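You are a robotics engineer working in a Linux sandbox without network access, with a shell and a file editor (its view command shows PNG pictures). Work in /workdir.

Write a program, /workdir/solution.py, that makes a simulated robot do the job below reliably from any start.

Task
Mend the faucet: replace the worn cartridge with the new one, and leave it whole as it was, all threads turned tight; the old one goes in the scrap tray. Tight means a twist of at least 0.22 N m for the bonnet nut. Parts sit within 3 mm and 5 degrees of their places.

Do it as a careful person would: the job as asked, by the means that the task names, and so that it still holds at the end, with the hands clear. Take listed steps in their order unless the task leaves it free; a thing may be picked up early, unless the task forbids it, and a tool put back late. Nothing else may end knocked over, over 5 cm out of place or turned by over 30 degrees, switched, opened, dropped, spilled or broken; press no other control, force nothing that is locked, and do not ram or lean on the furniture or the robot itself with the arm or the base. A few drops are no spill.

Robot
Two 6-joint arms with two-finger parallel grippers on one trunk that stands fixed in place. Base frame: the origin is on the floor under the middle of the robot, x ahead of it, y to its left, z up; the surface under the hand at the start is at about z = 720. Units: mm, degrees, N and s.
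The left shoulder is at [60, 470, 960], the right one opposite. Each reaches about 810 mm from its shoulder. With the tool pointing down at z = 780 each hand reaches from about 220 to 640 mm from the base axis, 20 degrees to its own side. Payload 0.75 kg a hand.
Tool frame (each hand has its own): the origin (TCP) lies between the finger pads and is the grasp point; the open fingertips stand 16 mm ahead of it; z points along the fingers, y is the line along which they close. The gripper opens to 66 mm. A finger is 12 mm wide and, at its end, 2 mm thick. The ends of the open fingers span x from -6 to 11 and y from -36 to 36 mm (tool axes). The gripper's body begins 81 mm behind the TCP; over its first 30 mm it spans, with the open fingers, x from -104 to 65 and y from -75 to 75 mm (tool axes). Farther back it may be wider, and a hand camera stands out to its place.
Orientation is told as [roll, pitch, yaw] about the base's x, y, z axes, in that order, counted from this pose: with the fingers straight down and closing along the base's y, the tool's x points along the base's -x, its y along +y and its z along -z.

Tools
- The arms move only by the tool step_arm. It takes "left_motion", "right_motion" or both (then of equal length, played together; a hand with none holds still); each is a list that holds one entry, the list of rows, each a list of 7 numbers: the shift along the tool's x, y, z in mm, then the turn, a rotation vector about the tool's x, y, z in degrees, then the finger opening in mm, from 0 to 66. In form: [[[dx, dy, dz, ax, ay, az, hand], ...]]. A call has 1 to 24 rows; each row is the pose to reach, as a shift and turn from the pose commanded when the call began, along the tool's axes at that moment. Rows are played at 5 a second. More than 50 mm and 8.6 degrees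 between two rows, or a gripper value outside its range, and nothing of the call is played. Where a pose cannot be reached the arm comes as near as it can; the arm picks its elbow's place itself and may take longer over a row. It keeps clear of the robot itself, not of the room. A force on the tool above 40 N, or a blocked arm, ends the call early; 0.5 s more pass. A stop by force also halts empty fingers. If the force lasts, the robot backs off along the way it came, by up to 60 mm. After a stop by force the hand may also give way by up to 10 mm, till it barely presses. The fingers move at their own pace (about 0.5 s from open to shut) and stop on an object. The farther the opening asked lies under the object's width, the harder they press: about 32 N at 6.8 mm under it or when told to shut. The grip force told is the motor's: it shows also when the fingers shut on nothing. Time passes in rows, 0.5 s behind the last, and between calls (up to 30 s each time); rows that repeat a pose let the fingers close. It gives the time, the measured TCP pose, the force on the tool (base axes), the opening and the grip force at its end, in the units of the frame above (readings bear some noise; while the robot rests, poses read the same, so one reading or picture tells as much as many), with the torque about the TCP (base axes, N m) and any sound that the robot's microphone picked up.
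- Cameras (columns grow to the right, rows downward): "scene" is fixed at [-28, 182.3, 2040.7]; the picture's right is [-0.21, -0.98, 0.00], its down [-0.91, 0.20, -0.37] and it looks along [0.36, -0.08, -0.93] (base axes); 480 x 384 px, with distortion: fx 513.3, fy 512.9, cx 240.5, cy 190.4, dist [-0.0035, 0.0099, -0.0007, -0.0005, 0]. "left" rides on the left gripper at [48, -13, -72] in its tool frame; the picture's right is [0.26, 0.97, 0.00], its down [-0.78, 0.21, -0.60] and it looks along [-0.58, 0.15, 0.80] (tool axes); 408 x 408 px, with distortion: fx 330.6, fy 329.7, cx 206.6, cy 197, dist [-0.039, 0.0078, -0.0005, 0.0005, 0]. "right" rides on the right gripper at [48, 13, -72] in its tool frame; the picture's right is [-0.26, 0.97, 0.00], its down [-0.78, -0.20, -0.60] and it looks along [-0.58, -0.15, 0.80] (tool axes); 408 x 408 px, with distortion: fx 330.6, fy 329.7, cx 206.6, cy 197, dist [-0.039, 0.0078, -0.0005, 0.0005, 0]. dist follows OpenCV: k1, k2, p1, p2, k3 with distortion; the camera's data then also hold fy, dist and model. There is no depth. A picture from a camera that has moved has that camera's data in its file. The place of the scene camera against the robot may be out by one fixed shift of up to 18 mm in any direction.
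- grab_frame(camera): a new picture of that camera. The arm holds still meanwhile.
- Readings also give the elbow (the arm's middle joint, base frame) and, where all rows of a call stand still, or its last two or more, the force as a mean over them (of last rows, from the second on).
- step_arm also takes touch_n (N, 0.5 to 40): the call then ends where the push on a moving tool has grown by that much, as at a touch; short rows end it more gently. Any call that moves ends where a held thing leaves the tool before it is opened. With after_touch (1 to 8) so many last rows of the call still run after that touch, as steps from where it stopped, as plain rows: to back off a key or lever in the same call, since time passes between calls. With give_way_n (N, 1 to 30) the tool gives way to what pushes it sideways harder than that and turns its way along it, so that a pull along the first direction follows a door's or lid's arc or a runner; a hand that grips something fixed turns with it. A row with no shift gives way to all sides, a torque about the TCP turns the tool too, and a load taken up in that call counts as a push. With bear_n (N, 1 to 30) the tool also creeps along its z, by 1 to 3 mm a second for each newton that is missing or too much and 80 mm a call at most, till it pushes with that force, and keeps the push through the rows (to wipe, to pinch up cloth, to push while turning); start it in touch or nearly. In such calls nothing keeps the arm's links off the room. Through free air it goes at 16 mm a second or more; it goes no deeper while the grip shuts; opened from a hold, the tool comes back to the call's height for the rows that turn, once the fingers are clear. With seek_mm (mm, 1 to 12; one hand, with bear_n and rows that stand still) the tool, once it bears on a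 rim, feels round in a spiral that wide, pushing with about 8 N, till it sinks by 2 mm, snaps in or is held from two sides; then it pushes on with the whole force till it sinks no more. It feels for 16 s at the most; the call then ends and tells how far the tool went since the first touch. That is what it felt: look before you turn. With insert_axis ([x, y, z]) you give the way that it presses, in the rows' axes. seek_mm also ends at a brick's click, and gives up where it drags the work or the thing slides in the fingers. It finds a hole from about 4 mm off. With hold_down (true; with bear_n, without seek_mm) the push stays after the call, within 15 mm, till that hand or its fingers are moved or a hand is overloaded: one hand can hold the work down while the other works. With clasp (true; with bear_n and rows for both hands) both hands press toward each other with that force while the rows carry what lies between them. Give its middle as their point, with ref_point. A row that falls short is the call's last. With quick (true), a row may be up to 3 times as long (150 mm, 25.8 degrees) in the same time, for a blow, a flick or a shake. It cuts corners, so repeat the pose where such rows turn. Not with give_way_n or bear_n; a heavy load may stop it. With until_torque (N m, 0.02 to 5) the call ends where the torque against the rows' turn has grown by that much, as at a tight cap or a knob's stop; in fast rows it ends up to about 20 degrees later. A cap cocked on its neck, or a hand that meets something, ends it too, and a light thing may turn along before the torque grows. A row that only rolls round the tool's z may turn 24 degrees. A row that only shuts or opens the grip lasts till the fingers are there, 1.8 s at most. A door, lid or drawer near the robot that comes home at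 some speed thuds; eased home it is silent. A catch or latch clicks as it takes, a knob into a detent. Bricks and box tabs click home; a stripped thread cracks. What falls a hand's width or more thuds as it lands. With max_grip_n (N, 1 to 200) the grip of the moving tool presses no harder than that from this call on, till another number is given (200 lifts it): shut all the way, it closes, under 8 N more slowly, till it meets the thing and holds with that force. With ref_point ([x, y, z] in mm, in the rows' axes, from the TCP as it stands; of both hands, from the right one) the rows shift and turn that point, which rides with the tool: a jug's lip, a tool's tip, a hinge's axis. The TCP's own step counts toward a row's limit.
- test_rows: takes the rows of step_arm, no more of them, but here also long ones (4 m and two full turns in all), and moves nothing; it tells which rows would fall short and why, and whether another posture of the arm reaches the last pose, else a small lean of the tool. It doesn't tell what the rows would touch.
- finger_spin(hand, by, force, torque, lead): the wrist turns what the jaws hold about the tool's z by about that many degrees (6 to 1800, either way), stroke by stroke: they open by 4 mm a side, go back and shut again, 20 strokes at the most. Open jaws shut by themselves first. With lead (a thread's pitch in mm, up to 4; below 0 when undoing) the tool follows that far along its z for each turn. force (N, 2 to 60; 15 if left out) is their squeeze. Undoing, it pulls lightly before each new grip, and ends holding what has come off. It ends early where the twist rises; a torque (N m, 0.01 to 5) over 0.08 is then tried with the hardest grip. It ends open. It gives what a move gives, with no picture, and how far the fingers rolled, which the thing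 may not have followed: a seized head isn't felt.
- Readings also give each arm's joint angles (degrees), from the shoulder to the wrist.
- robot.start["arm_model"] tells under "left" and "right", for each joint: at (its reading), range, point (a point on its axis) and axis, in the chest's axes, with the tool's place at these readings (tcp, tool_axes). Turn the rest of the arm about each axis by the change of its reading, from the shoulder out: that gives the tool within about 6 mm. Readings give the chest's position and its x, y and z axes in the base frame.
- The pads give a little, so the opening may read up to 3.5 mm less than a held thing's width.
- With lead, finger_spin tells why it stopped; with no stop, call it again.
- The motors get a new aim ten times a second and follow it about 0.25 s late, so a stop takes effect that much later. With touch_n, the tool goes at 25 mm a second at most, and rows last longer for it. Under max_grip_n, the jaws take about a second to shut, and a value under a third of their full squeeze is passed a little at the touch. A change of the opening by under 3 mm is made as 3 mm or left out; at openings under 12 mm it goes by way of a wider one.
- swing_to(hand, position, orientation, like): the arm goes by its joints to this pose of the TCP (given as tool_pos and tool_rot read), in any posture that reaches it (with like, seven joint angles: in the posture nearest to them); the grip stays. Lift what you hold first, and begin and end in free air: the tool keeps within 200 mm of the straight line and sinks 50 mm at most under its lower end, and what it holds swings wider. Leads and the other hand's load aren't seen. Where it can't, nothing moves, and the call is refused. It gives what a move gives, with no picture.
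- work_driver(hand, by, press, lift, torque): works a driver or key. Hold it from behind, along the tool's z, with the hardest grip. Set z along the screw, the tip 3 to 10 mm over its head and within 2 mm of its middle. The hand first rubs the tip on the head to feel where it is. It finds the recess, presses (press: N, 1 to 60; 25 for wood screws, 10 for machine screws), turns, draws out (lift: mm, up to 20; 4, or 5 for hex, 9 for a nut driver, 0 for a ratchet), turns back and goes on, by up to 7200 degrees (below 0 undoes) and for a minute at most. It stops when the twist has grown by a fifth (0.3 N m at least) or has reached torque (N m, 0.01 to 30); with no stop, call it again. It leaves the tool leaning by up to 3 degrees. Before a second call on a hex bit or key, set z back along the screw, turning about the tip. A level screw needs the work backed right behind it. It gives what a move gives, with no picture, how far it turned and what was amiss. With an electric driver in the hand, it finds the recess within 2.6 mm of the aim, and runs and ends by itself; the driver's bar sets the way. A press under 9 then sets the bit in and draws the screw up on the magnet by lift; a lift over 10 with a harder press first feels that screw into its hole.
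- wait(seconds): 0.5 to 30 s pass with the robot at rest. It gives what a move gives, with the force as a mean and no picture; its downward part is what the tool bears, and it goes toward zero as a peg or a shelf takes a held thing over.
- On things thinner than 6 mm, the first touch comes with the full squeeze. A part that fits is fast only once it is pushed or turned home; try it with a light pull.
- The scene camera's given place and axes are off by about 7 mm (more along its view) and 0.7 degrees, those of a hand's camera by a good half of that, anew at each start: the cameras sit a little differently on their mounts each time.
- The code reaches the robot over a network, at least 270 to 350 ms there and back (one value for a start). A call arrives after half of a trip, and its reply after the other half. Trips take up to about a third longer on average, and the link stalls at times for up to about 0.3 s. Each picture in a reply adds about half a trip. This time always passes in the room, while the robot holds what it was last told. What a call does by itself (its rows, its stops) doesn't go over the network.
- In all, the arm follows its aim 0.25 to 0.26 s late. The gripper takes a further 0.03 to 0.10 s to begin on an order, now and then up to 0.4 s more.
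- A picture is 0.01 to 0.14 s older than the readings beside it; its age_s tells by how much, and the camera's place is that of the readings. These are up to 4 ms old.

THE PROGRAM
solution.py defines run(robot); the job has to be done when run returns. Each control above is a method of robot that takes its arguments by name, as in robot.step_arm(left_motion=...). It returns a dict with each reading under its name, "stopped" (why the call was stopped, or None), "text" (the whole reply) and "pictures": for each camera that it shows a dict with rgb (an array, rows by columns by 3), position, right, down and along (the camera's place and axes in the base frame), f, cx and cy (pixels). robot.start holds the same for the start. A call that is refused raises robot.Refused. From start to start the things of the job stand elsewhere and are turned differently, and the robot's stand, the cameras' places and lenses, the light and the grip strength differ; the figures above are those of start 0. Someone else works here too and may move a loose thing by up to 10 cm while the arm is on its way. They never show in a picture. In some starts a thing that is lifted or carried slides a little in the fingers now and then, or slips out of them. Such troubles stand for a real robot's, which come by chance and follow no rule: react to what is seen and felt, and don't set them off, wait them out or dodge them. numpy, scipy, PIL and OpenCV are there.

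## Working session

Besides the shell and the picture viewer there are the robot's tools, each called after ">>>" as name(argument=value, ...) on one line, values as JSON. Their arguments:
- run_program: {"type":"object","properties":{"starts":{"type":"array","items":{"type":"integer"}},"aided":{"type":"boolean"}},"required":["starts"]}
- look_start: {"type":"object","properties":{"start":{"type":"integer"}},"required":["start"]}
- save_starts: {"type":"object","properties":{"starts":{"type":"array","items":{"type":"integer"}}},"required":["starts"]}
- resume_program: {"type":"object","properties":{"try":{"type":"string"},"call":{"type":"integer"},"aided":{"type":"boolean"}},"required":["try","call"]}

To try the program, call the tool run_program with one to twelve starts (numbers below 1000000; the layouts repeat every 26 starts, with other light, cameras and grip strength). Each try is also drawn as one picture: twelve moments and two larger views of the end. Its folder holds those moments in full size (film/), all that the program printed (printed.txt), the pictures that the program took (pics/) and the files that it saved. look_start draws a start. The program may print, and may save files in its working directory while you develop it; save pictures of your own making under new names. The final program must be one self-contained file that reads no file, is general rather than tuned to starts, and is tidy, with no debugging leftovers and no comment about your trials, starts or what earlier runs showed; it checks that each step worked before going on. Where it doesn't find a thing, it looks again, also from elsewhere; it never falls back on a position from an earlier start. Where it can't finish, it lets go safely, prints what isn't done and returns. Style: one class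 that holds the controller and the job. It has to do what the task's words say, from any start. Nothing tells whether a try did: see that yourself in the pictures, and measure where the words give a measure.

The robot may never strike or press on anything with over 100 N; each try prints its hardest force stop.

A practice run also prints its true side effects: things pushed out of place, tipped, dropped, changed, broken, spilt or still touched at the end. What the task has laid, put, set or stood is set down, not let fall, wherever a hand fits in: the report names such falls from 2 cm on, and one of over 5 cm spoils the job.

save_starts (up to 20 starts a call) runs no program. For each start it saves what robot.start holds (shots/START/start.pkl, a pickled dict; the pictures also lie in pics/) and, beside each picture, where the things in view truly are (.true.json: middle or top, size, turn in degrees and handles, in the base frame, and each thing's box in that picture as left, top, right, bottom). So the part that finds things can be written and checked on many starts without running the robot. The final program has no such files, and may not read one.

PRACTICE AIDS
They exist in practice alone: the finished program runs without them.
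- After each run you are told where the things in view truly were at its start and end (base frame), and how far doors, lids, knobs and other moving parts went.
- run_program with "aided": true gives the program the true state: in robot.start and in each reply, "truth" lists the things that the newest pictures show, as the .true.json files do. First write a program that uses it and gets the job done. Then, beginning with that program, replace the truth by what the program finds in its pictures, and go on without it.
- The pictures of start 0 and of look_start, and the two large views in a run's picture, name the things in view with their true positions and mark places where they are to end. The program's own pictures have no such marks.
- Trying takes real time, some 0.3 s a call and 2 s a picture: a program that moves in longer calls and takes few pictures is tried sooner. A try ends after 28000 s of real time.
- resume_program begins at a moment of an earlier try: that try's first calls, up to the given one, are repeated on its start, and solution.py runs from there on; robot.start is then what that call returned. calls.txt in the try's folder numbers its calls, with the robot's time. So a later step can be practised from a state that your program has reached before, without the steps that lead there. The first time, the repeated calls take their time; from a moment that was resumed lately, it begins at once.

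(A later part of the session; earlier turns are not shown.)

```bash
cd /workdir; cat src/p1.py
```

```text
"""Mend a faucet: strip it, scrap the worn cartridge, fit the new one and build it up again.

Units are mm, degrees and N. Poses are 4 x 4 matrices. A part's frame has its origin in the
middle of its underside, z up, and x toward its key or handle.
"""
import itertools
from contextlib import suppress
from types import SimpleNamespace

import cv2
import numpy as np
from scipy.optimize import least_squares
from scipy.spatial.distance import cdist
from scipy.spatial.transform import Rotation

TABLE = 720.0
HANDS = ("left", "right")
JOINTS = [0, 1, 3, 4, 5, 6]
UP = np.array([0.0, 0.0, 1.0])
FINGERS_DOWN = np.diag([-1.0, 1.0, -1.0, 1.0])
ALONE = np.eye(4)
STIFFNESS = np.array([1.6, 1.75, 2.2, 0.3, 0.6, 0.23])  # of the joints, N m a degree
WRIST = 200.0  # from the wrist's centre to the TCP
REACH = 596.0  # from the shoulder to the wrist's centre
OPEN = 66.0
SLAB = 38.6  # height of the slab that the faucet stands on
RIM = 129.0  # height of the faucet's threaded rim over the table
TIGHT = 0.48  # twist that the nut is turned to, N m, of which the wrist's friction takes a tenth
# How far an arm may be off: joint zeros, shift and tilt of its foot, shift and turn of its camera.
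ARM_ERROR = np.array([1.5, 1.2, 1.2, 3, 3, 2, 3, 3, 3, .3, .3, .1, 4, 4, 5, .4, .4, .4])


# ---------------------------------------------------------------- poses

def pose(shift=(0, 0, 0), turn=(0, 0, 0)):
    matrix = np.eye(4)
    matrix[:3, :3] = cv2.Rodrigues(np.radians(np.asarray(turn, float)))[0]
    matrix[:3, 3] = shift
    return matrix


def from_axes(place, axes):
    return pose(place, Rotation.from_matrix(np.array(axes, float).T).as_rotvec(degrees=True))


def upright(place, yaw=0.0):
    return pose(place, (0, 0, yaw))


def tipping(direction, onto):
    """The shortest turn that takes one direction onto another."""
    return pose(turn=Rotation.align_vectors([onto], [direction])[0].as_rotvec(degrees=True))


def inverse(matrix):
    return np.linalg.inv(matrix)


def carry(matrix, points):
    return np.asarray(points, float) @ matrix[:3, :3].T + matrix[:3, 3]


def raised(matrix, height):
    return pose((0, 0, height)) @ matrix


def rotvec(matrix):
    return Rotation.from_matrix(matrix[:3, :3]).as_rotvec(degrees=True)


def nudged(matrix, step):
    """The pose shifted and turned along its own axes."""
    return matrix @ pose(step[:3], step[3:])


def between(first, second):
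    """The step that takes the first pose to the second, along the first one's axes."""
    step = inverse(first) @ second
    return np.r_[step[:3, 3], rotvec(step)]


def gap_to(first, second):
    """The shift and turn from the first pose to the second, along the base's axes."""
    return np.r_[second[:3, 3] - first[:3, 3], rotvec(second @ inverse(first))]


def yaw_of(matrix):
    return np.degrees(np.arctan2(matrix[1, 0] - matrix[0, 1], matrix[0, 0] + matrix[1, 1]))


def bearing(direction):
    return np.degrees(np.arctan2(direction[1], direction[0]))


def tilt_of(matrix):
    return np.degrees(np.arccos(np.clip(matrix[2, 2], -1, 1)))


def wrapped(angle):
    return (angle + 180) % 360 - 180


def norm(vector, axis=None):
    return np.linalg.norm(vector, axis=axis)


# ---------------------------------------------------------------- shapes

def rectangle(x0, x1, y0, y1):
    return [(x0, y0), (x1, y0), (x1, y1), (x0, y1)]


def sides(corners):
    return list(zip(corners, corners[1:] + corners[:1]))


def turned(corners, angle):
    return [tuple(carry(upright((0, 0, 0), angle), (x, y, 0))[:2]) for x, y in corners]


# wall: (radius, z) up the outside. holes: (radius, bottom, top). rings: edges (radius, z, x, y).
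# under: (radius, z) of more rings, which show when it is seen from the side or from below. lines: more edges.
# blocks: (corners, bottom, top, rise along x, which edges show: top, bottom, vertical).
# berth: how much more room the arms give it.
CARTRIDGE = dict(
    wall=[(17.5, 0), (17.5, 34.5), (12, 34.6), (12, 49.5)],
    under=[(17.5, 0), (17.5, 6), (12, 34.6)],
    rings=[(17.5, 3, 0, 0), (17.5, 34.5, 0, 0), (12, 49.5, 0, 0)],
    blocks=[(rectangle(-5, 5, -5, 5), 49.5, 75.9, 0, "tbv"), (rectangle(16, 20.4, -2.3, 2.3), 1, 32.5, 0, "tv")])
SHAPES = dict(
    faucet=dict(
        wall=[(36, SLAB), (36, 42), (28.4, 47), (28.4, 120), (22.9, 120.1), (22.9, 129)],
        holes=[(18.3, 95.4, 130)],
        rings=[(36, SLAB, 0, 0), (28.4, 120, 0, 0), (22.9, 129, 0, 0), (18.3, 126.6, 0, 0),
               (3.2, 95.4, -3.8, 7), (3.2, 95.4, -3.8, -7)],
        blocks=[(rectangle(-59.3, 59.3, -84.6, 84.6), 14, SLAB, 0, "t"),
                (rectangle(-80, 80, 45, 80), 0, 14, 0, ""), (rectangle(-80, 80, -80, -45), 0, 14, 0, ""),
                (turned(rectangle(20, 160, -11, 11), -68), 75, 118, 0, "")]),
    lever=dict(
        wall=[(21.8, 0), (21.8, 21.4), (16.9, 28.8)],
        rings=[(21.8, 0, 0, 0), (21.8, 21.4, 0, 0), (16.9, 28.8, 0, 0), (2.9, 28.8, 0, 5), (2.9, 28.8, 0, -5)],
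        under=[],
        lines=[((*a, 0), (*b, 0)) for a, b in sides(rectangle(-5.5, 5.5, -5.5, 5.5))],
        blocks=[([(15, -11), (82, -7.2), (82, 7.2), (15, 11)], 14.8, 20.3, 0.19, "t")]),
    dome=dict(
        wall=[(28.4, 0), (28.4, 25), (24.4, 30), (13.3, 32)],
        holes=[(13.3, -1, 33), (26.5, -1, 28)],
        under=[(26.5, 0), (13.3, 29)],
        rings=[(28.4, 0, 0, 0), (28.4, 25, 0, 0), (24.4, 30, 0, 0), (13.3, 32, 0, 0)]),
    nut=dict(
        wall=[(25.5, 0), (25.5, 11.4)],
        holes=[(12.4, -1, 23), (23.4, -1, 8)],
        under=[(23.4, 0), (12.4, 8)],
        rings=[(25.5, 0, 0, 0), (25.5, 11.4, 0, 0), (12.4, 22.4, 0, 0)],
        blocks=[([turned([(20.8, 0)], a)[0] for a in range(0, 360, 60)], 11, 22.4, 0, "t")]),
    worn=CARTRIDGE,
    new=CARTRIDGE,
    tray=dict(
        blocks=[(rectangle(-65, 65, 45, 50), 0, 28, 0, "t"), (rectangle(-65, 65, -50, -45), 0, 28, 0, "t"),
                (rectangle(60, 65, -50, 50), 0, 28, 0, "t"), (rectangle(-65, -60, -50, 50), 0, 28, 0, "t")]),
    leaflet=dict(blocks=[(rectangle(0, 302, -210, 210), -60, 0, 0, "")], berth=18),
    table=dict(blocks=[(rectangle(-2000, 2000, -2000, 2000), -200, 0, 0, "")], berth=-4),
    trunk=dict(blocks=[(rectangle(-250, 185, -590, 590), 790, 840, 0, "")], berth=10))

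PERCH = dict(wall=[(55, RIM), (55, RIM + 65)])  # where a lost part may lie on top of the faucet

ANY_TURN = sorted(range(-160, 181, 20), key=abs)
UPRIGHT, LYING, OVERTURNED = (0, 0, 1), (1, 0, 0), (0, 0, -1)
# seat: height of its underside on the faucet. entry: how far above the seat it first meets its fit.
# vague: how little its own turn is known. top: height and opening at which the fingertips can press it home.
# grips: for each of its directions that can be up when it rests, the ways to take it:
# (place of the TCP, width that the jaws close on, turns of the hand with the best first).
CARTRIDGE_PART = dict(seat=94.5, entry=34.5, vague=25, top=(49.5, 16), grips={
    UPRIGHT: [((0, 0, 69), 12, (0, 90, -90, 180))],
    LYING: [((3.5, 0, 62), 12, (180,)), ((3.5, 0, 18), 36.5, (0, 180))]})
PARTS = dict(
    lever=dict(seat=153.0, entry=17.5, vague=8, top=(28.8, 0), grips={
        UPRIGHT: [((0, 0, 21), 43.6, (0, 25, -25, 180, 155, -155, 35, -35, 145, -145))],
        (0.08, 0, -0.997): [((0, 0, -1), 43.6, ANY_TURN)],
        (-0.16, 0.987, 0): [((56, 8.5, 28.2), 6, (0,))],
        (-0.16, -0.987, 0): [((56, -8.5, 28.2), 6, (0,))]}),
    dome=dict(seat=120.0, entry=12.5, vague=0.01, top=(31.3, 34), grips={
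        UPRIGHT: [((0, 0, 25), 56.8, ANY_TURN)],
        OVERTURNED: [((0, 0, 4), 56.8, ANY_TURN)],
        LYING: [((8, 0, 13), 56.8, (0, 180)), ((20, 0, 16), 32, (90, -90))]}),
    nut=dict(seat=121.0, entry=11.0, vague=17, grips={
        UPRIGHT: [((0, 0, 21), 51, ANY_TURN)],
        OVERTURNED: [((0, 0, -2), 51, ANY_TURN)],
        LYING: [((8, 0, 6), 51, (0, 180)), ((20, 0, 11), 22.4, (90, -90))]}),
    worn=CARTRIDGE_PART,
    new=CARTRIDGE_PART)
NUT_GRIP, NUT_WIDTH, _ = PARTS["nut"]["grips"][UPRIGHT][0]
NAMES = dict(lever="lever", dome="dome", nut="bonnet nut", worn="worn cartridge", new="new cartridge", tray="scrap tray")
STEPS = (("lever", "table"), ("dome", "table"), ("nut", "table"), ("worn", "tray"),
         ("new", "faucet"), ("nut", "faucet"), ("dome", "faucet"), ("lever", "faucet"))
ROUND = ("dome", "nut")
SNAPPING = ("dome", "lever")
CARTRIDGES = ("worn", "new")


def finger_shape(width):
    """The edges of the two fingers that the hand's camera sees, in the tool frame."""
    lines = []
    for side in (-1, 1):
        flip = np.array([1, side, 1])
        inner = width / 2 + 0.05
        lines += [(flip * (8.6, inner + 3.1, 13), flip * (12.6, inner + 11.8, -7)),
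                  (flip * (7.0, inner, 16), flip * (-0.8, inner, 16)),
                  (flip * (-2.8, inner + 0.3, 13), flip * (-19.6, inner + 5.0, -34))]
    return dict(lines=lines)


def outline(shape, eye):
    """Points on a shape's edges and contours as seen from the eye, with the edges' directions."""
    points, along = [], []
    lines = list(shape.get("lines", []))
    low = eye[2] < 0.4 * norm(eye)
    for radius, z, x, y in shape.get("rings", []) + [(*ring, 0, 0) for ring in shape.get("under", []) if low]:
        t = np.linspace(0, 2 * np.pi, max(16, int(2.5 * radius)), endpoint=False)
        points.append(np.c_[x + radius * np.cos(t), y + radius * np.sin(t), z + 0 * t])
        along.append(np.c_[-np.sin(t), np.cos(t), 0 * t])
    wall = shape.get("wall", [])
    for (r0, z0), (r1, z1) in zip(wall, wall[1:]):
        if z1 - z0 > 9 and r0 == r1:
            spread = np.arccos(min(1, r0 / (np.hypot(*eye[:2]) + 1e-6)))
            for t in np.arctan2(eye[1], eye[0]) + np.array([-spread, spread]):
                lines.append([(r0 * np.cos(t), r0 * np.sin(t), z) for z in (z0, z1)])
    for corners, bottom, top, rise, shown in shape.get("blocks", []):
        for a, b in sides(corners):
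            for kind, ends in (("t", ((a, top), (b, top))), ("b", ((a, bottom), (b, bottom))),
                               ("v", ((a, bottom), (a, top)))):
                if kind in shown or (low and kind == "b" and "under" in shape):
                    lines.append([(x, y, z + rise * x) for (x, y), z in ends])
    for a, b in np.array(lines, float):
        count = max(2, int(0.7 * norm(b - a) ** 0.8))
        points.append(a + np.linspace(0, 1, count + 2)[1:-1, None] * (b - a))
        along.append(np.tile((b - a) / norm(b - a), (count, 1)))
    return np.vstack(points), np.vstack(along)


def inside(shape, points, skin=0.3):
    x, y, z = np.moveaxis(points, -1, 0)
    radius = np.hypot(x, y)
    solid = np.zeros(x.shape, bool)
    if "wall" in shape:
        r, h = np.array(shape["wall"], float).T
        solid = (z > h[0] + skin) & (z < h[-1] - skin) & (radius < np.interp(z + skin, h, r) - skin)
    for corners, bottom, top, rise, _ in shape.get("blocks", []):
        block = (z - rise * x > bottom + skin) & (z - rise * x < top - skin)
        for (xa, ya), (xb, yb) in sides(corners):
            block &= (xb - xa) * (y - ya) - (yb - ya) * (x - xa) > skin * np.hypot(xb - xa, yb - ya)
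        solid |= block
    for size, bottom, top in shape.get("holes", []):
        solid &= (radius > size + skin) | (z < bottom - skin) | (z > top + skin)
    return solid


def hidden(points, eye, solids):
    """Which points one of the solids (shape, pose) hides from the eye."""
    toward = (eye - points) / norm(eye - points, 1)[:, None]
    rays = points[:, None] + np.r_[1:12:1.5, 13:40:3, 40:190:6][None, :, None] * toward[:, None]
    covered = np.zeros(len(points), bool)
    for shape, place in solids:
        covered |= inside(shape, carry(inverse(place), rays)).any(1)
    return covered


# ---------------------------------------------------------------- pictures

def camera_pose(picture):
    return from_axes(picture["position"], [picture[key] for key in ("right", "down", "along")])


def make_view(picture, camera):
    """A picture made ready for measuring: its edge strengths and its colours with the cast taken out."""
    rgb = cv2.GaussianBlur(np.float32(picture["rgb"]), (0, 0), 0.8)
    gx, gy = (cv2.Scharr(rgb, -1, *order, scale=1 / 32) for order in ((1, 0), (0, 1)))
    lit = rgb[rgb.min(2) > 0.5 * np.percentile(rgb.min(2), 80)]
    return dict(
        camera=camera,
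        focus=np.array([picture["f"], picture.get("fy", picture["f"])]),
        centre=np.array([picture["cx"], picture["cy"]]),
        dist=np.array(picture.get("dist", np.zeros(5)), float),
        colour=rgb / np.float32(np.median(lit, 0)),
        tensor=np.dstack([(gx * gx - gy * gy).mean(2), 2 * (gx * gy).mean(2)]),
        grain=max(2.5, 2.2 * float(np.median(np.sqrt((gx * gx + gy * gy).mean(2))))),
        free=np.pad(np.ones(np.array(rgb.shape[:2]) - 6, np.float32), 3))


def project(view, points):
    local = carry(inverse(view["camera"]), points)
    x, y = np.moveaxis(np.clip(local[..., :2] / np.maximum(local[..., 2:], 1), -1.5, 1.5), -1, 0)
    k1, k2, p1, p2, k3 = view["dist"]
    r = x * x + y * y
    scale = 1 + r * (k1 + r * (k2 + r * k3))
    bent = np.stack([x * scale + 2 * p1 * x * y + p2 * (r + 2 * x * x),
                     y * scale + p1 * (r + 2 * y * y) + 2 * p2 * x * y], -1)
    return bent * view["focus"] + view["centre"]


def sight_line(view, pixel):
    flat = np.array([[(pixel - view["centre"]) / view["focus"]]])
    return view["camera"][:3, :3] @ np.r_[cv2.undistortPoints(flat, np.eye(3), view["dist"]).ravel(), 1]


def on_level(view, pixel, z):
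    """Where the line of sight through a pixel meets the height z."""
    eye, line = view["camera"][:3, 3], sight_line(view, pixel)
    return eye + line * (z - eye[2]) / min(line[2], -1e-3)


def sample(image, pixels):
    flat = np.float32(pixels).reshape(-1, 2)
    grid = np.pad(flat, ((0, -len(flat) % 1024 or 1024), (0, 0))).reshape(-1, 1024, 2)
    values = cv2.remap(image, grid, None, cv2.INTER_LINEAR).reshape(-1, *image.shape[2:])
    return values[:len(flat)].reshape(*pixels.shape[:-1], *image.shape[2:])


def across(tensor, normal):
    """The strength of edges that have this normal."""
    nx, ny = np.moveaxis(normal, -1, 0)
    return np.sqrt(np.maximum(tensor[..., 0] * (nx * nx - ny * ny) + tensor[..., 1] * 2 * nx * ny, 0))


def drawn(view, place, points, along):
    """Where edge points fall in the picture, and the edges' normals there."""
    pixels = project(view, carry(place, points))
    tangent = project(view, carry(place, points + 0.2 * along)) - pixels
    return pixels, tangent[:, ::-1] * (1, -1) / (norm(tangent, 1)[:, None] + 1e-9)


def seen_edges(view, group, place, blockers):
    """The edge points of a rigid group of (shape, pose) that nothing solid hides, in the group's frame."""
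    eye = carry(inverse(place), view["camera"][:3, 3])
    edges = [(local, *outline(shape, carry(inverse(local), eye))) for shape, local in group]
    points = np.vstack([carry(local, p) for local, p, _ in edges])
    along = np.vstack([t @ local[:3, :3].T for local, _, t in edges])
< truncated lines 338-439 >
...= dict(red=(r - g - np.maximum(g - b, 0)) / level, blue=(b - r) / level,
                             yellow=(np.minimum(r, 1.3 * g) - b) / level)
    return view["tints"]


def blobs(mask, least):
    """(pixel, area) of a mask's patches, the largest first."""
    count, _, stats, centres = cv2.connectedComponentsWithStats(np.uint8(mask))
    found = [(centres[i], stats[i, 4]) for i in range(1, count) if stats[i, 4] >= least]
    return sorted(found, key=lambda blob: -blob[1])


def lever_dots(view, z):
    """Poses of a lever whose red and blue dots would lie at the height z."""
    reds, blues = (blobs(tints(view)[name] * view["free"] > 0.22, 6)[:25] for name in ("red", "blue"))
    found = []
    for (red, red_area), (blue, blue_area) in itertools.product(reds, blues):
        a, b = on_level(view, red, z), on_level(view, blue, z)
        size = 2 * np.sqrt(red_area / np.pi) / (norm(red - blue) + 1e-6)
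        misfit = abs(np.log(norm(b - a) / 10 + 1e-6)) + abs(np.log(red_area / blue_area)) / 3 + abs(size - 0.58)
        if misfit < 0.7:
            found.append((misfit, upright((a + b) / 2 - 28.8 * UP, bearing(b - a) - 90)))
    return [place for _, place in sorted(found, key=lambda item: item[0])]


PLAN_CORNER, PLAN_CELL, PLAN_SIZE = np.array([150.0, -600.0]), 4.0, (190, 300)


def plan_of(view, image, z):
    """An image of the view laid out on the level z, with x down the rows and y along them."""
    cells = np.stack(np.indices(PLAN_SIZE), -1) * PLAN_CELL + PLAN_CORNER
    return sample(image, project(view, np.dstack([cells, np.full(PLAN_SIZE, z)])))


def match_patches(plan, patches, yaws, count=1, apart=120):
    """Where on a plan a pattern of weighted rectangles (x0, x1, y0, y1, weight) answers best."""
    half = int(max(np.hypot(max(map(abs, p[:2])), max(map(abs, p[2:4]))) for p in patches) / PLAN_CELL) + 1
    grid = np.dstack([*(np.indices((2 * half + 1,) * 2) - half) * PLAN_CELL, np.zeros((2 * half + 1,) * 2)])
    answers = []
    for yaw in yaws:
        x, y, _ = np.moveaxis(carry(upright((0, 0, 0), -yaw), grid), -1, 0)
        masks = [((x >= x0) & (x <= x1) & (y >= y0) & (y <= y1), weight) for x0, x1, y0, y1, weight in patches]
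        kernel = sum(mask * weight / mask.sum() for mask, weight in masks)
        answers.append(cv2.filter2D(np.float32(plan), -1, np.float32(kernel)))
    best, turn, found = np.max(answers, 0), np.argmax(answers, 0), []
    for _ in range(count):
        cell = np.unravel_index(best.argmax(), best.shape)
        found.append((float(best[cell]), upright((*(np.array(cell) * PLAN_CELL + PLAN_CORNER), TABLE), yaws[turn[cell]])))
        cv2.circle(best, (int(cell[1]), int(cell[0])), int(apart / PLAN_CELL), -1, -1)
    return found


def framed(half_x, half_y, rim, weight):
    """A rectangle that counts for a place, in a frame that counts against it."""
    x, y = half_x + rim, half_y + rim
    return [(-half_x, half_x, -half_y, half_y, 1), (half_x + 6, x, -y, y, -weight / 4), (-x, -half_x - 6, -y, y, -weight / 4),
            (-x, x, half_y + 6, y, -weight / 4), (-x, x, -y, -half_y - 6, -weight / 4)]


def faucet_guesses(view):
    """(strength, place) where the faucet may stand: on a slab thick with dark specks, with plain table round it."""
    colour = plan_of(view, view["colour"], TABLE + 39)
    grey = cv2.GaussianBlur(np.log(colour.max(2) + 0.3), (0, 0), 1.2)
    xx, yy, xy = (cv2.Sobel(grey, -1, *order) for order in ((2, 0), (0, 2), (1, 1)))
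    specks = np.clip((xx + yy) / 2 - np.hypot((xx - yy) / 2, xy), 0.02, 0.12) * 100
    plain = (np.ptp(colour, axis=2) < 0.15) & (cv2.erode(plan_of(view, view["free"], TABLE + 39), np.ones((7, 7))) > 0.9)
    return match_patches(np.where(plain, specks, 2), framed(62, 85, 70, 1), range(0, 180, 15), 3)


def leaflet_guess(view, faucet):
    """(score, pose) of the leaflet: a white sheet that leans back behind the faucet, brighter than what surrounds it."""
    white = cv2.morphologyEx(view["colour"].min(2), cv2.MORPH_CLOSE, np.ones((3, 3)))
    table = np.median(sample(white, project(view, carry(faucet, [(x, y, 0) for x in range(-120, 121, 30)
                                                                for y in (-250, -200, -150, 150, 200, 250)]))))
    paper = np.tanh(np.log(white / table + 1e-3) / 0.25).clip(0) * view["free"] + 0.5 * (1 - view["free"])
    rim = ([(0, y, 1, 0) for y in range(-200, 201, 25)]
           + [(x, 210 * side, 0, -side) for x in range(20, 200, 25) for side in (-1, 1)])
    pairs = np.array([[(x + k * dx, y + k * dy, 0) for x, y, dx, dy in rim] for k in (10, -10)], float)
    feet = np.array([(x, y, 0) for x in range(-330, -80, 8) for y in range(-240, 241, 8)], float)
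    feet, best = feet @ faucet[:3, :3].T + faucet[:3, 3], (-1, None)
    for yaw in yaw_of(faucet) + np.arange(144, 217, 3):
        lean = upright((0, 0, 0), yaw) @ pose(turn=(0, -61.3, 0))
        inner, outer = sample(paper, project(view, carry(lean, pairs)[:, None] + feet[:, None]))
        scores = (inner - outer).mean(1)
        best = max(best, (float(scores.max()), pose(feet[scores.argmax()]) @ lean), key=lambda guess: guess[0])
    return best


def tray_guess(view):
    red = plan_of(view, np.float32(tints(view)["red"] > 0.25), TABLE + 20)
    return match_patches(red, framed(62, 47, 30, 0.5), range(0, 180, 5))[0]


def tinted_spots(view, tint, z):
    """(strength, place) of the patches of a tint that have about the size of a part, the strongest first."""
    plan = plan_of(view, np.float32(np.clip(tints(view)[tint], 0, 0.6)), z)
    return match_patches(plan, framed(14, 14, 40, 1), [0], 4)


def changed_spots(view, earlier):
    """Spots on the table where something of a part's size has come or gone since an earlier view."""
    change = abs(np.log((view["colour"] + 0.1) / (earlier["colour"] + 0.1))).max(2)
    plan = plan_of(view, np.float32(change.clip(0.12, 0.5) - 0.12), TABLE + 18)
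    found = match_patches(plan, framed(18, 18, 40, 0.3), [0], 20, 55)
    return [place[:3, 3] for strength, place in found if strength > 0.035]


def tint_share(view, tint, points):
    """The share of these points, as far as the view shows them, that have a tint; None if it shows too few."""
    pixels = project(view, points)
    shown = sample(view["free"], pixels) > 0.9
    return float(np.mean(sample(np.float32(tints(view)[tint]), pixels)[shown] > 0.2)) if shown.sum() > 3 else None


def keyed(view, place, blockers):
    """Of the four turns that a cartridge's square stem allows, the one that its red rib bears out."""
    rib = [(20.4, y, z) for y in (-1, 1) for z in range(6, 33, 5)] + [(x, y, 32.5) for x in (18.5, 19.5) for y in (-1, 0, 1)]
    scores = []
    for turn in (0, 90, 180, 270):
        turned_place = place @ pose(turn=turn * UP)
        points = carry(turned_place, rib)
        points = points[~hidden(points, view["camera"][:3, 3], [(CARTRIDGE, turned_place), *blockers])]
        share = tint_share(view, "red", points) if len(points) else None
        scores.append((0.3 if share is None else share - 0.1 / len(points), turned_place))
    return max(scores, key=lambda item: item[0])[1]


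def looks_right(view, name, place):
    """Whether a thing at this pose has the colour that it should have."""
    tint, radius, z = dict(new=("blue", 15, 34.5), worn=("blue", 15, 34.5), nut=("yellow", 16, 22.4),
                           dome=("yellow", 19, 31), lever=("yellow", 12, 29), tray=("red", 40, 4))[name]
    share = tint_share(view, tint, carry(place, [(*turned([(radius, 0)], a)[0], z) for a in range(0, 360, 15)]))
    return share is None or (share > 0.4) == (name in ("new", "nut", "tray"))


def find_part(view, name, expected, spread, window, blockers):
    """The fit of a thing near its expected pose, or None."""
    group = [(SHAPES[name], ALONE)]
    fit = locate(view, group, expected, np.array(spread, float), window, 40, blockers)
    if name in CARTRIDGES and tilt_of(expected) < 1:
        place = keyed(view, fit["pose"], blockers)
        fit = refine(view, group, place, place, np.array(spread, float), blockers)
    good = fit["support"] > 0.45 and fit["shown"] > 0.3 and looks_right(view, name, fit["pose"])
    return fit if good and not sunk_in(name, fit["pose"], blockers) else None


def standing_guesses(view, name, around, blockers):
    """Poses at which a thing may stand on the table about a place, the likeliest first."""
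    if name == "lever":
        return lever_dots(view, TABLE + 28.8)[:3]
    if name == "tray":
        return [tray_guess(view)[1]]
    found = []
    for x, y in itertools.product(range(-160, 161, 40), repeat=2):
        spot = np.array([around[0] + x, around[1] + y, TABLE])
        distance = norm(spot - view["camera"][:3, 3])
        if sample(view["free"], project(view, spot + [[0, 0, 25]]))[0] > 0.5:
            found += search(view, [(SHAPES[name], ALONE)], upright(spot), np.array([0, 0, 0, 0, 0, PARTS[name]["vague"]]),
                            int(24 * view["focus"][0] / distance), 6, blockers)[:1]
    found = [(score, place) for score, place in found if looks_right(view, name, place) and not sunk_in(name, place, blockers)]
    return [upright((*place[:2, 3], TABLE), yaw_of(place)) for _, place in sorted(found, key=lambda item: -item[0])[:4]]


def sunk_in(name, place, solids, depth=4):
    """Whether a part at this pose would be deep in one of the solids."""
    points = body_of(name, place)
    return any(inside(shape, carry(inverse(at), points), depth).mean() > 0.02 for shape, at in solids)


def body_of(name, place):
    """Points all over a part at a pose."""
    return carry(place, outline(SHAPES[name], -UP)[0])


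def middle_of(name, place):
    points = body_of(name, ALONE)
    return carry(place, (points.min(0) + points.max(0)) / 2)


def attitude(name, place):
    """Of the directions that can be up when a part rests, the one that is most nearly so at a pose."""
    return max(PARTS[name]["grips"], key=lambda up: place[2, :3] @ up)


def resting(name, up):
    """A part at rest on the level with one of its directions up, its middle over the origin."""
    place = tipping(up, UP)
    return pose(-np.r_[middle_of(name, place)[:2], body_of(name, place)[:, 2].min()]) @ place


def settled(name, place):
    """A pose as seen, rid of what is only noise: a slight lean, and the roll of a round thing on its side."""
    if tilt_of(place) < 9:
        return upright(place[:3, 3], yaw_of(place))
    if name != "lever":
        place = place @ pose(turn=bearing(place[2]) * UP)
    up, middle = place[:3, :3] @ attitude(name, place), middle_of(name, place)
    return pose(middle) @ tipping(up, UP) @ pose(-middle) @ place if up[2] > 0.985 else place


def turned_like(name, place, other):
    """A part's pose with the turn about its own axis taken from another pose, where that turn doesn't matter."""
    free = name in ROUND or (name in CARTRIDGES and tilt_of(other) > 1)
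    return place @ pose(turn=free * yaw_of(inverse(place) @ other) * UP)


def lying_poses(name, spot):
    """For each way up, flat or leaning on something, the poses at which a part may lie about a spot."""
    leaning = [carry(upright((0, 0, 0), toward) @ pose(turn=(0, lean, 0)), UP)
               for lean in (30, 60, 120, 150) for toward in range(0, 360, 90 if name == "lever" else 360)]
    return [[upright(spot, yaw) @ resting(name, up) for yaw in range(0, 90 if abs(up[2]) == 1 and name != "lever" else 360, 15)]
            for up in [*PARTS[name]["grips"], *leaning]]


def perched_poses(name, seat):
    """For each degree of lean, the poses at which a part may have come to rest on top of the faucet."""
    if name in CARTRIDGES:
        rim = seat[:3, 3] + (RIM - PARTS[name]["seat"]) * UP
        leaning = [[upright(rim - depth * UP, yaw) @ resting(name, (np.sin(lean), 0, np.cos(lean)))
                    for depth in (0, 12) for yaw in range(0, 360, 15)] for lean in np.radians((20, 45, 70, 90))]
    else:
        leaning = [[raised(seat, height + lean / 4) @ pose(turn=carry(upright((0, 0, 0), toward), (0, lean, 0)))
                    for height in np.linspace(0, PARTS[name]["entry"] + 12, 4) for toward in range(0, 360, 45)] for lean in (20, 40)]
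    return [[raised(seat, height) for height in np.linspace(0, PARTS[name]["entry"] + 12, 5)]] + leaning


def likeliest(view, name, families, blockers):
    """The poses that fit best when slid over the picture, two of each family at the most."""
    guesses, spread = [], np.array([0, 0, 2, 4, 4, 4 if name == "lever" else 15])
    for family in families:
        window = min(90, int(45 * view["focus"][0] / norm((family[0] - view["camera"])[:3, 3])))
        found = [best for place in family
                 for best in search(view, [(SHAPES[name], ALONE)], place, spread, window, 10, blockers)[:1]]
        found = sorted(found, key=lambda item: -item[0])[:6]
        guesses += [item for item in found if not sunk_in(name, item[1], blockers, 9)][:2]
    return [place for _, place in sorted(guesses, key=lambda item: -item[0])[:12]]


def borne_out(views, name, guess, levels, blockers):
    """(score, pose): how well all the views agree on a part near a guess, resting on one of the levels if any are given."""
    spread, fits = np.array([4, 4, 4, 6, 6, 4 if name == "lever" else 20]), []
    for view in views:
        fits.append(locate(view, [(SHAPES[name], ALONE)], fits[0]["pose"] if fits else guess, spread, 10, 24, blockers))
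    place, foot = fits[0]["pose"], body_of(name, fits[0]["pose"])[:, 2].min()
    doubt = min((abs(foot - level) for level in levels), default=0)
    doubt += norm(middle_of(name, place) - middle_of(name, fits[-1]["pose"]))
    score = np.mean([fit["support"] * min(1, 0.5 + fit["shown"]) for fit in fits]) - 0.01 * max(0, doubt - 6)
    score -= 0.08 * (place[2, :3] @ attitude(name, place) < 0.97)
    return score * all(looks_right(view, name, place) for view in views) * (not sunk_in(name, place, blockers)), place


def headroom(name):
    """How far above its seat a part is clear of the faucet and its stem."""
    return PARTS[name]["entry"] + 12.5 if name in CARTRIDGES else max(30, 182 - PARTS[name]["seat"])


def grasps(name, up, exact, variant):
    """(pose of the tool in a part's frame, width) with one of its directions up; variant 0 has the best first.

    Exact work takes only those from straight above.
    """
    tilts = (0,) if exact else (0, 10, -10, 18, -18, 26, -26, 36, -36, 48, -48)
    shifts = [(0, 0)]
    if name in CARTRIDGES and not exact:
        shifts += [(9, 0), (9, 7), (9, -7)] if up == UPRIGHT else [(6.5, lean) for lean in (20, -20, 38, -38)]
    return [(pose(point) @ tipping(UP, up) @ upright((lift - 10) * UP, turn) @ pose(turn=(lean, 0, 0))
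             @ pose(turn=(0, tilt, 0)) @ pose(10 * UP, (180, 0, 0)), width)
            for (lift, lean), tilt, (point, width, turns) in itertools.product(shifts, tilts, PARTS[name]["grips"][up])
            for turn in np.roll(turns, -variant * (len(turns) // 4))]
```

```bash
cd /workdir; sed -n 336,442p src/p1.py; cat src/p2.py
```

```text
    points = np.vstack([carry(local, p) for local, p, _ in edges])
    along = np.vstack([t @ local[:3, :3].T for local, _, t in edges])
    shown = ~hidden(points, eye, group + [(shape, inverse(place) @ at) for shape, at in blockers])
    return points[shown], along[shown]


def nearest_edges(view, pixels, normals, reach):
    """For each point: how far along its normal the likeliest edge lies, and how clear that edge is."""
    steps = np.arange(-reach - 1, reach + 1.1, 0.5)
    scan = pixels[:, None] + steps[None, :, None] * normals[:, None]
    sideways = normals[:, None, ::-1] * (1, -1)
    profile = sum(across(sample(view["tensor"], scan + k * sideways), normals[:, None]) for k in (-1.2, 0, 1.2)) / 3
    profile = (profile[:, :-2] + 2 * profile[:, 1:-1] + profile[:, 2:]) / 4
    before, peak, after, steps = profile[:, :-2], profile[:, 1:-1], profile[:, 2:], steps[2:-2]
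    clear = peak ** 2 / (peak ** 2 + view["grain"] ** 2) * ((peak >= before) & (peak > after))
    best = np.arange(len(pixels)), (clear * np.exp(-(steps / reach) ** 2)).argmax(1)
    bend = np.minimum(before[best] - 2 * peak[best] + after[best], -1e-6)
    return steps[best[1]] + np.clip(0.25 * (before[best] - after[best]) / bend, -0.5, 0.5), clear[best]


def refine(view, group, start, expected, spread, blockers=()):
    """Pull a pose onto the picture's edges. Gives the pose, its covariance and the share of edges found."""
    place, prior = start, np.diag(1 / np.square(spread))
    for reach, renew in ((6, True), (4, False), (3, True), (2, False), (2, False)):
        if renew:
            points, along = seen_edges(view, group, place, blockers)
            free = sample(view["free"], project(view, carry(place, points))) > 0.9
            if free.sum() < 20:
                return dict(pose=start, cov=inverse(prior), support=0.0, shown=0.0)
            points, along = points[free], along[free]
        pixels, normals = drawn(view, place, points, along)
        offsets, clear = nearest_edges(view, pixels, normals, reach)
        slopes = np.array([((project(view, carry(nudged(place, step), points)) - pixels) * normals).sum(1) * 100
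                           for step in np.eye(6) / 100]).T
        step, pull = np.zeros(6), prior @ between(place, expected)
        for softness in (0.5, 0.5, 0.3, 0.3, 0.3):
            misfit = offsets - slopes @ step
            weights = clear / (1 + (misfit / (softness * reach)) ** 2) ** 2
            information = slopes.T @ (slopes * weights[:, None]) + prior
            step = np.linalg.solve(information, slopes.T @ (weights * offsets) + pull)
        place = nudged(place, step)
    return dict(pose=place, cov=inverse(information), support=float(np.mean(clear * (abs(misfit) < 1))),
                shown=float(free.mean()))


def edge_maps(view, margin=120):
    """For twelve directions: how much an edge near each pixel stands out from its surroundings."""
    if "maps" not in view:
        maps = []
        for angle in np.radians(np.arange(0, 180, 15)):
            strength = np.float32(across(view["tensor"], np.array([np.cos(angle), np.sin(angle)]))) ** 2
            clear = cv2.dilate(strength / (strength + 2 * view["grain"] ** 2), np.ones((2, 2)), anchor=(0, 0))
            contrast = cv2.GaussianBlur(clear, (0, 0), 1) - cv2.GaussianBlur(clear, (0, 0), 7)
            maps.append(np.pad(contrast * view["free"], margin))
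        view["maps"] = np.array(maps)
    return view["maps"], margin


def search(view, group, expected, spread, window, tries, blockers=()):
    """Slide the outlines of poses near the expected one over the picture. Gives (score, pose), best first."""
    points, along = seen_edges(view, group, expected, blockers)
    if len(points) < 20:
        return []
    thin = max(1, len(points) // 160)
    points, along = points[::thin], along[::thin]
    maps, margin = edge_maps(view)
    patches = np.lib.stride_tricks.sliding_window_view(maps, (2 * window + 1,) * 2, (1, 2))
    steps = np.random.default_rng(0).uniform(-1.8, 1.8, (tries, 6)) * spread
    steps[0] = 0
    middle, results = points.mean(0), []
    anchor = carry(expected, middle)
    for step in steps:
        place = nudged(expected, step)
        depth = anchor - view["camera"][:3, 3]
        depth /= norm(depth)
        centre = anchor + depth * (depth @ (place[:3, 3] - expected[:3, 3]))
        place[:3, 3] += centre - carry(place, middle)
        pixels, normals = drawn(view, place, points, along)
        u, v = np.clip(np.int32(np.round(pixels)) + margin - window, 0, np.array(patches.shape[2:0:-1]) - 1).T
        bins = np.int32(np.round(np.degrees(np.arctan2(normals[:, 1], normals[:, 0])) / 15)) % 12
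        votes = patches[bins, v, u].mean(0)
        dv, du = np.unravel_index(votes.argmax(), votes.shape)
        results.append((float(votes.max()), place, centre, np.array([du, dv]) - window))
    best = []
    for score, place, centre, shift in sorted(results, key=lambda result: -result[0])[:4]:
        pixel = project(view, centre)
        distance = carry(inverse(view["camera"]), centre)[2]
        best.append((score, pose((sight_line(view, pixel + shift) - sight_line(view, pixel)) * distance) @ place))
    return best


def locate(view, group, expected, spread, window, tries, blockers=()):
    """The pose near the expected one that the picture's edges bear out best."""
    starts = [expected] + [place for _, place in search(view, group, expected, spread, window, tries, blockers)]
    fits = [refine(view, group, start, expected, spread, blockers) for start in starts]
    return max(fits, key=lambda fit: fit["support"] * min(1, 0.5 + fit["shown"]))


def tints(view):
    """How red, blue and yellow each pixel is."""
    if "tints" not in view:
        r, g, b = np.moveaxis(view["colour"], -1, 0)
        level = view["colour"].max(2) + 0.15
        view["tints"] = dict(red=(r - g - np.maximum(g - b, 0)) / level, blue=(b - r) / level,
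                             yellow=(np.minimum(r, 1.3 * g) - b) / level)
    return view["tints"]



def mask(view, pixels):
    """Leave what lies between these pixels out of what is measured in a view."""
    covered = cv2.fillConvexPoly(np.zeros(view["free"].shape, np.uint8), cv2.convexHull(np.int32(pixels)), 1)
    view["free"] *= 1 - cv2.dilate(covered, np.ones((7, 7)))


def mask_edges(view, solids):
    """Leave the edges of things that are known to be there out of what is measured in a view."""
    anchor = solids[0][1]
    group = [(shape, inverse(anchor) @ place) for shape, place in solids]
    fit = refine(view, group, anchor, anchor, np.array([2, 2, 2, 0.5, 0.5, 0.5]))
    if fit["support"] > 0.3:
        points, along = seen_edges(view, group, fit["pose"], ())
        strokes = project(view, carry(fit["pose"], np.stack([points - 2 * along, points + 2 * along], 1)))
        cv2.polylines(view["free"], list(np.int32(np.round(strokes))), False, 0, 3)


def mask_fingers(view, tool, width):
    for front, tip, back in project(view, carry(tool, finger_shape(width)["lines"])).reshape(2, 3, 2, 2):
        mask(view, [*(a + 700 * (b - a) / norm(b - a) for a, b in (front, back)), front[0], *tip, back[0]])


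# ---------------------------------------------------------------- arms

def read_tool(reply, hand):
    turn = Rotation.from_euler("xyz", reply[hand + "_tool_rot"], degrees=True).as_rotvec(degrees=True)
    return pose(reply[hand + "_tool_pos"], turn) @ FINGERS_DOWN


def make_arm(start, hand):
    """An arm's build and state.

    q: its joints as read. aim: the pose its motors aim at. trim: how far the joints have lately
    fallen short. error: how its true build differs from the told one. hold: the held part's pose in the tool frame.
    gripped: the width at which the jaws took it.
    """
    model, chest = start["arm_model"][hand], from_axes(start["chest position"], start["chest axes"])
    axes = np.array(model["axis"])[JOINTS] @ chest[:3, :3].T
    points, zero = carry(chest, model["point"])[JOINTS], np.array(model["at"])[JOINTS]
    tool = read_tool(start, hand)
    return SimpleNamespace(
        hand=hand, axes=axes / norm(axes, 1)[:, None], points=points, shoulder=points[1], zero=zero,
        limits=np.array(model["range"])[JOINTS].T, home=chest @ from_axes(model["tcp"], model["tool_axes"]),
        mount=inverse(tool) @ camera_pose(start["pictures"][hand]), error=np.zeros(18), sightings=[],
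        q=zero, aim=tool, anchored=False, trim=np.zeros(6), opening=OPEN, width=OPEN,
        held=None, hold=None, gripped=0.0)


def chain(arm, q):
    """The tool's pose as the motors tell it, its Jacobian (for degrees), and a point on each joint's axis."""
    frame, axes, points = np.eye(4), [], []
    for axis, point, angle in zip(arm.axes, arm.points, q - arm.zero):
        axes.append(frame[:3, :3] @ axis)
        points.append(frame[:3, :3] @ point + frame[:3, 3])
        turn = pose(turn=axis * angle)
        turn[:3, 3] = point - turn[:3, :3] @ point
        frame = frame @ turn
    tool = frame @ arm.home
    return tool, np.vstack([np.radians(np.cross(axes, tool[:3, 3] - points).T), np.transpose(axes)]), points


def joint_step(arm, q, target, weights, damping):
    """The change of the joints that takes the told pose toward a target, each joint held back by its damping."""
    tool, jacobian, _ = chain(arm, q)
    scale = np.asarray(weights, float)[:, None]
    slopes = np.vstack([jacobian * scale, np.eye(6) * damping])
    return np.linalg.lstsq(slopes, np.r_[gap_to(tool, target) * weights, np.zeros(6)])[0]


def fused(arm, q, tool):
    """The joints that fit both their own readings and the reading of the tool's pose."""
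    return q + joint_step(arm, q, tool, (4, 4, 4, 20, 20, 20), 28)


def solve(arm, target, q):
    """The joints near q at which the motors tell this pose."""
    for _ in range(30):
        step = joint_step(arm, q, target, np.ones(6), 0.01)
        q = q + step * min(1, 20 / (abs(step).max() + 1e-9))
        if abs(step).max() < 0.01:
            break
    return q


def foot(arm, error):
    return pose(arm.shoulder + error[6:9], error[9:12]) @ pose(-arm.shoulder)


def true_tool(arm, q=None, error=None):
    q, error = arm.q if q is None else q, arm.error if error is None else error
    return foot(arm, error) @ chain(arm, q + error[:6])[0]


def stretch(arm, tool):
    return norm(carry(tool, (0, 0, -WRIST)) - carry(foot(arm, arm.error), arm.shoulder))


def joints_for(arm, tool, near=None):
    """The joints that truly bring the tool to this pose, elbow up, or None where it is out of reach."""
    if not 190 < stretch(arm, tool) < REACH + (0 if near is None else 6):
        return None
    target, fresh = inverse(foot(arm, arm.error)) @ tool, near is None
    if fresh:
        near = np.array([0.0, 25, 70, 0, 85, 0])
        a, b = (carry(p, (0, 0, -WRIST)) - arm.shoulder for p in (chain(arm, near)[0], target))
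        near[0] = arm.axes[0, 2] * np.degrees(np.arctan2(a[0] * b[1] - a[1] * b[0], a[:2] @ b[:2]))
        last, jacobian, _ = chain(arm, near)
        near[5] = yaw_of(inverse(last) @ target) * np.sign(jacobian[3:, 5] @ last[:3, 2])
    q = solve(arm, target, near) - arm.error[:6]
    if fresh:
        q[5] = wrapped(q[5])
    room = np.minimum(q - arm.limits[0], arm.limits[1] - q)
    fine = room.min() > (7 if fresh else 0) and q[4] > 12 and norm(between(true_tool(arm, q), tool)) < 0.1
    return q if fine else None


def slack(arm, q, sense):
    """How far the aim must lie from the joints to move each one down (-1) or up (1), or to hold it still (0)."""
    out = norm((carry(chain(arm, q)[0], (0, 0, -WRIST)) - arm.shoulder)[:2]) / 500
    sag = np.array([0, -1.55 * out, -0.33, 0, 0, 0])
    friction = np.array([0.18, 0.45 + 0.75 * out, 0.42, 0.17, 0.22, 0.2])
    return sag + sense * friction + arm.trim


def leading(arm, q, force):
    """The aim that takes the joints to q against a force from below, and whether the motors allow all of that lead."""
    tool, jacobian, _ = chain(arm, arm.q)
    for share in np.linspace(1, 0, 30):
        aim = q - np.degrees(jacobian[2]) * share * force / 1000 / STIFFNESS
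        aim += slack(arm, q, np.clip((aim - arm.q) / 0.15, -1, 1))
        lead = between(tool, chain(arm, aim)[0])
        if norm(lead[:3]) < 80 and norm(lead[3:]) < 9.3:
            break
    return aim, share == 1


def eased(count):
    return (1 - np.cos(np.pi * np.arange(1, count + 1) / count)) / 2


def hand_points(hand, width):
    """Points on the fingers, the gripper's body, the camera and the wrist, in the tool frame."""
    fingers = [(x, side * y, z) for side in (-1, 1) for z in (16, 5, -10, -25, -40, -60)
               for x in (-2 - 0.36 * (16 - z), 3, 8 + 0.2 * (16 - z)) for y in (width / 2, width / 2 + 2 + 0.44 * (16 - z))]
    body = [(x, y, z) for x in np.linspace(-104, 65, 10) for y in np.linspace(-75, 75, 9) for z in (-81, -111)]
    camera = [(48 + x, (-13 if hand == "left" else 13) + y, z)
              for x in (-15, 5, 25) for y in (-22, 0, 22) for z in (-60, -85)]
    wrist = [(x, y, z) for x in (-50, 0, 50) for y in (-50, 0, 50) for z in (-140, -170, -200)]
    return np.array(fingers + body + camera + wrist, float)


def hand_sweep(hand, tool, width):
    """Points on a hand at a pose, both open and shut to a width."""
    return carry(tool, np.vstack([hand_points(hand, OPEN), hand_points(hand, width)[:72]]))


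def over_floor(hand, tool, width, floor):
    """Whether the fingers keep above a height, and the rest of the hand well above it."""
    points = hand_points(hand, width)
    return (carry(tool, points)[:, 2] - 12 * (points[:, 2] < -50)).min() >= floor


def arm_points(arm, q, extra):
    """Points on an arm from its elbow to the extra ones, which are given in the tool frame."""
    tool, elbow = true_tool(arm, q), chain(arm, q)[2][2]
    forearm = elbow + np.linspace(0, 1, 8)[:, None] * (carry(tool, (0, 0, -WRIST)) - elbow)
    return np.vstack([carry(tool, extra), forearm - 40 * UP])


def tipped(arm, tool, pivot, angle):
    """The tool's pose swung about a point, its wrist toward the arm's shoulder."""
    outward = np.r_[(pivot - arm.shoulder)[:2], 0]
    return pose(pivot, np.cross(outward / norm(outward), UP) * angle) @ pose(-pivot) @ tool


def lifted_joints(arm, q, height):
    """The joints with the tool raised to a height, and drawn in as far as the arm's length demands."""
    tool = true_tool(arm, q)
    if tool[2, 3] >= height:
        return q
    tool[2, 3] = height
    while stretch(arm, tool) > REACH - 5:
        inward = (arm.shoulder - carry(tool, (0, 0, -WRIST)))[:2]
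        tool[:2, 3] += 6 * inward / norm(inward)
    return joints_for(arm, tool, q)


def backed_joints(arm, q, way):
    """The joints with a leaning tool drawn back on the level, out from under what it has reached under."""
    tool = true_tool(arm, q)
    return joints_for(arm, pose(-way * tool[:3, 2] * (1, 1, 0)) @ tool, q) if way else q


def paced(arm, start, end, pace=1.0):
    """A smooth path from one set of joint angles to another, in rows that the robot takes."""
    step = between(chain(arm, start)[0], chain(arm, end)[0])
    length = max(norm(step[:3]) / 28, norm(step[3:]) / 5.2, abs(end - start).max() / 5.2) / pace
    stops = np.linspace(start, end, int(length / 17) + 2)
    count = max(2, int(length / (len(stops) - 1)) + 1)
    return [[a + (b - a) * t for t in eased(count)] for a, b in zip(stops, stops[1:])]


def sighting(view, fit, q):
    """What a calibration needs of a fit: the joints (None for the fingers), the pose as the camera saw it, its weight."""
    cov = 4 * fit["cov"] + np.diag(np.square([0.3, 0.3, 0.3, 0.1, 0.1, 0.1]))
    return q, inverse(view["camera"]) @ fit["pose"], inverse(np.linalg.cholesky(cov))
```

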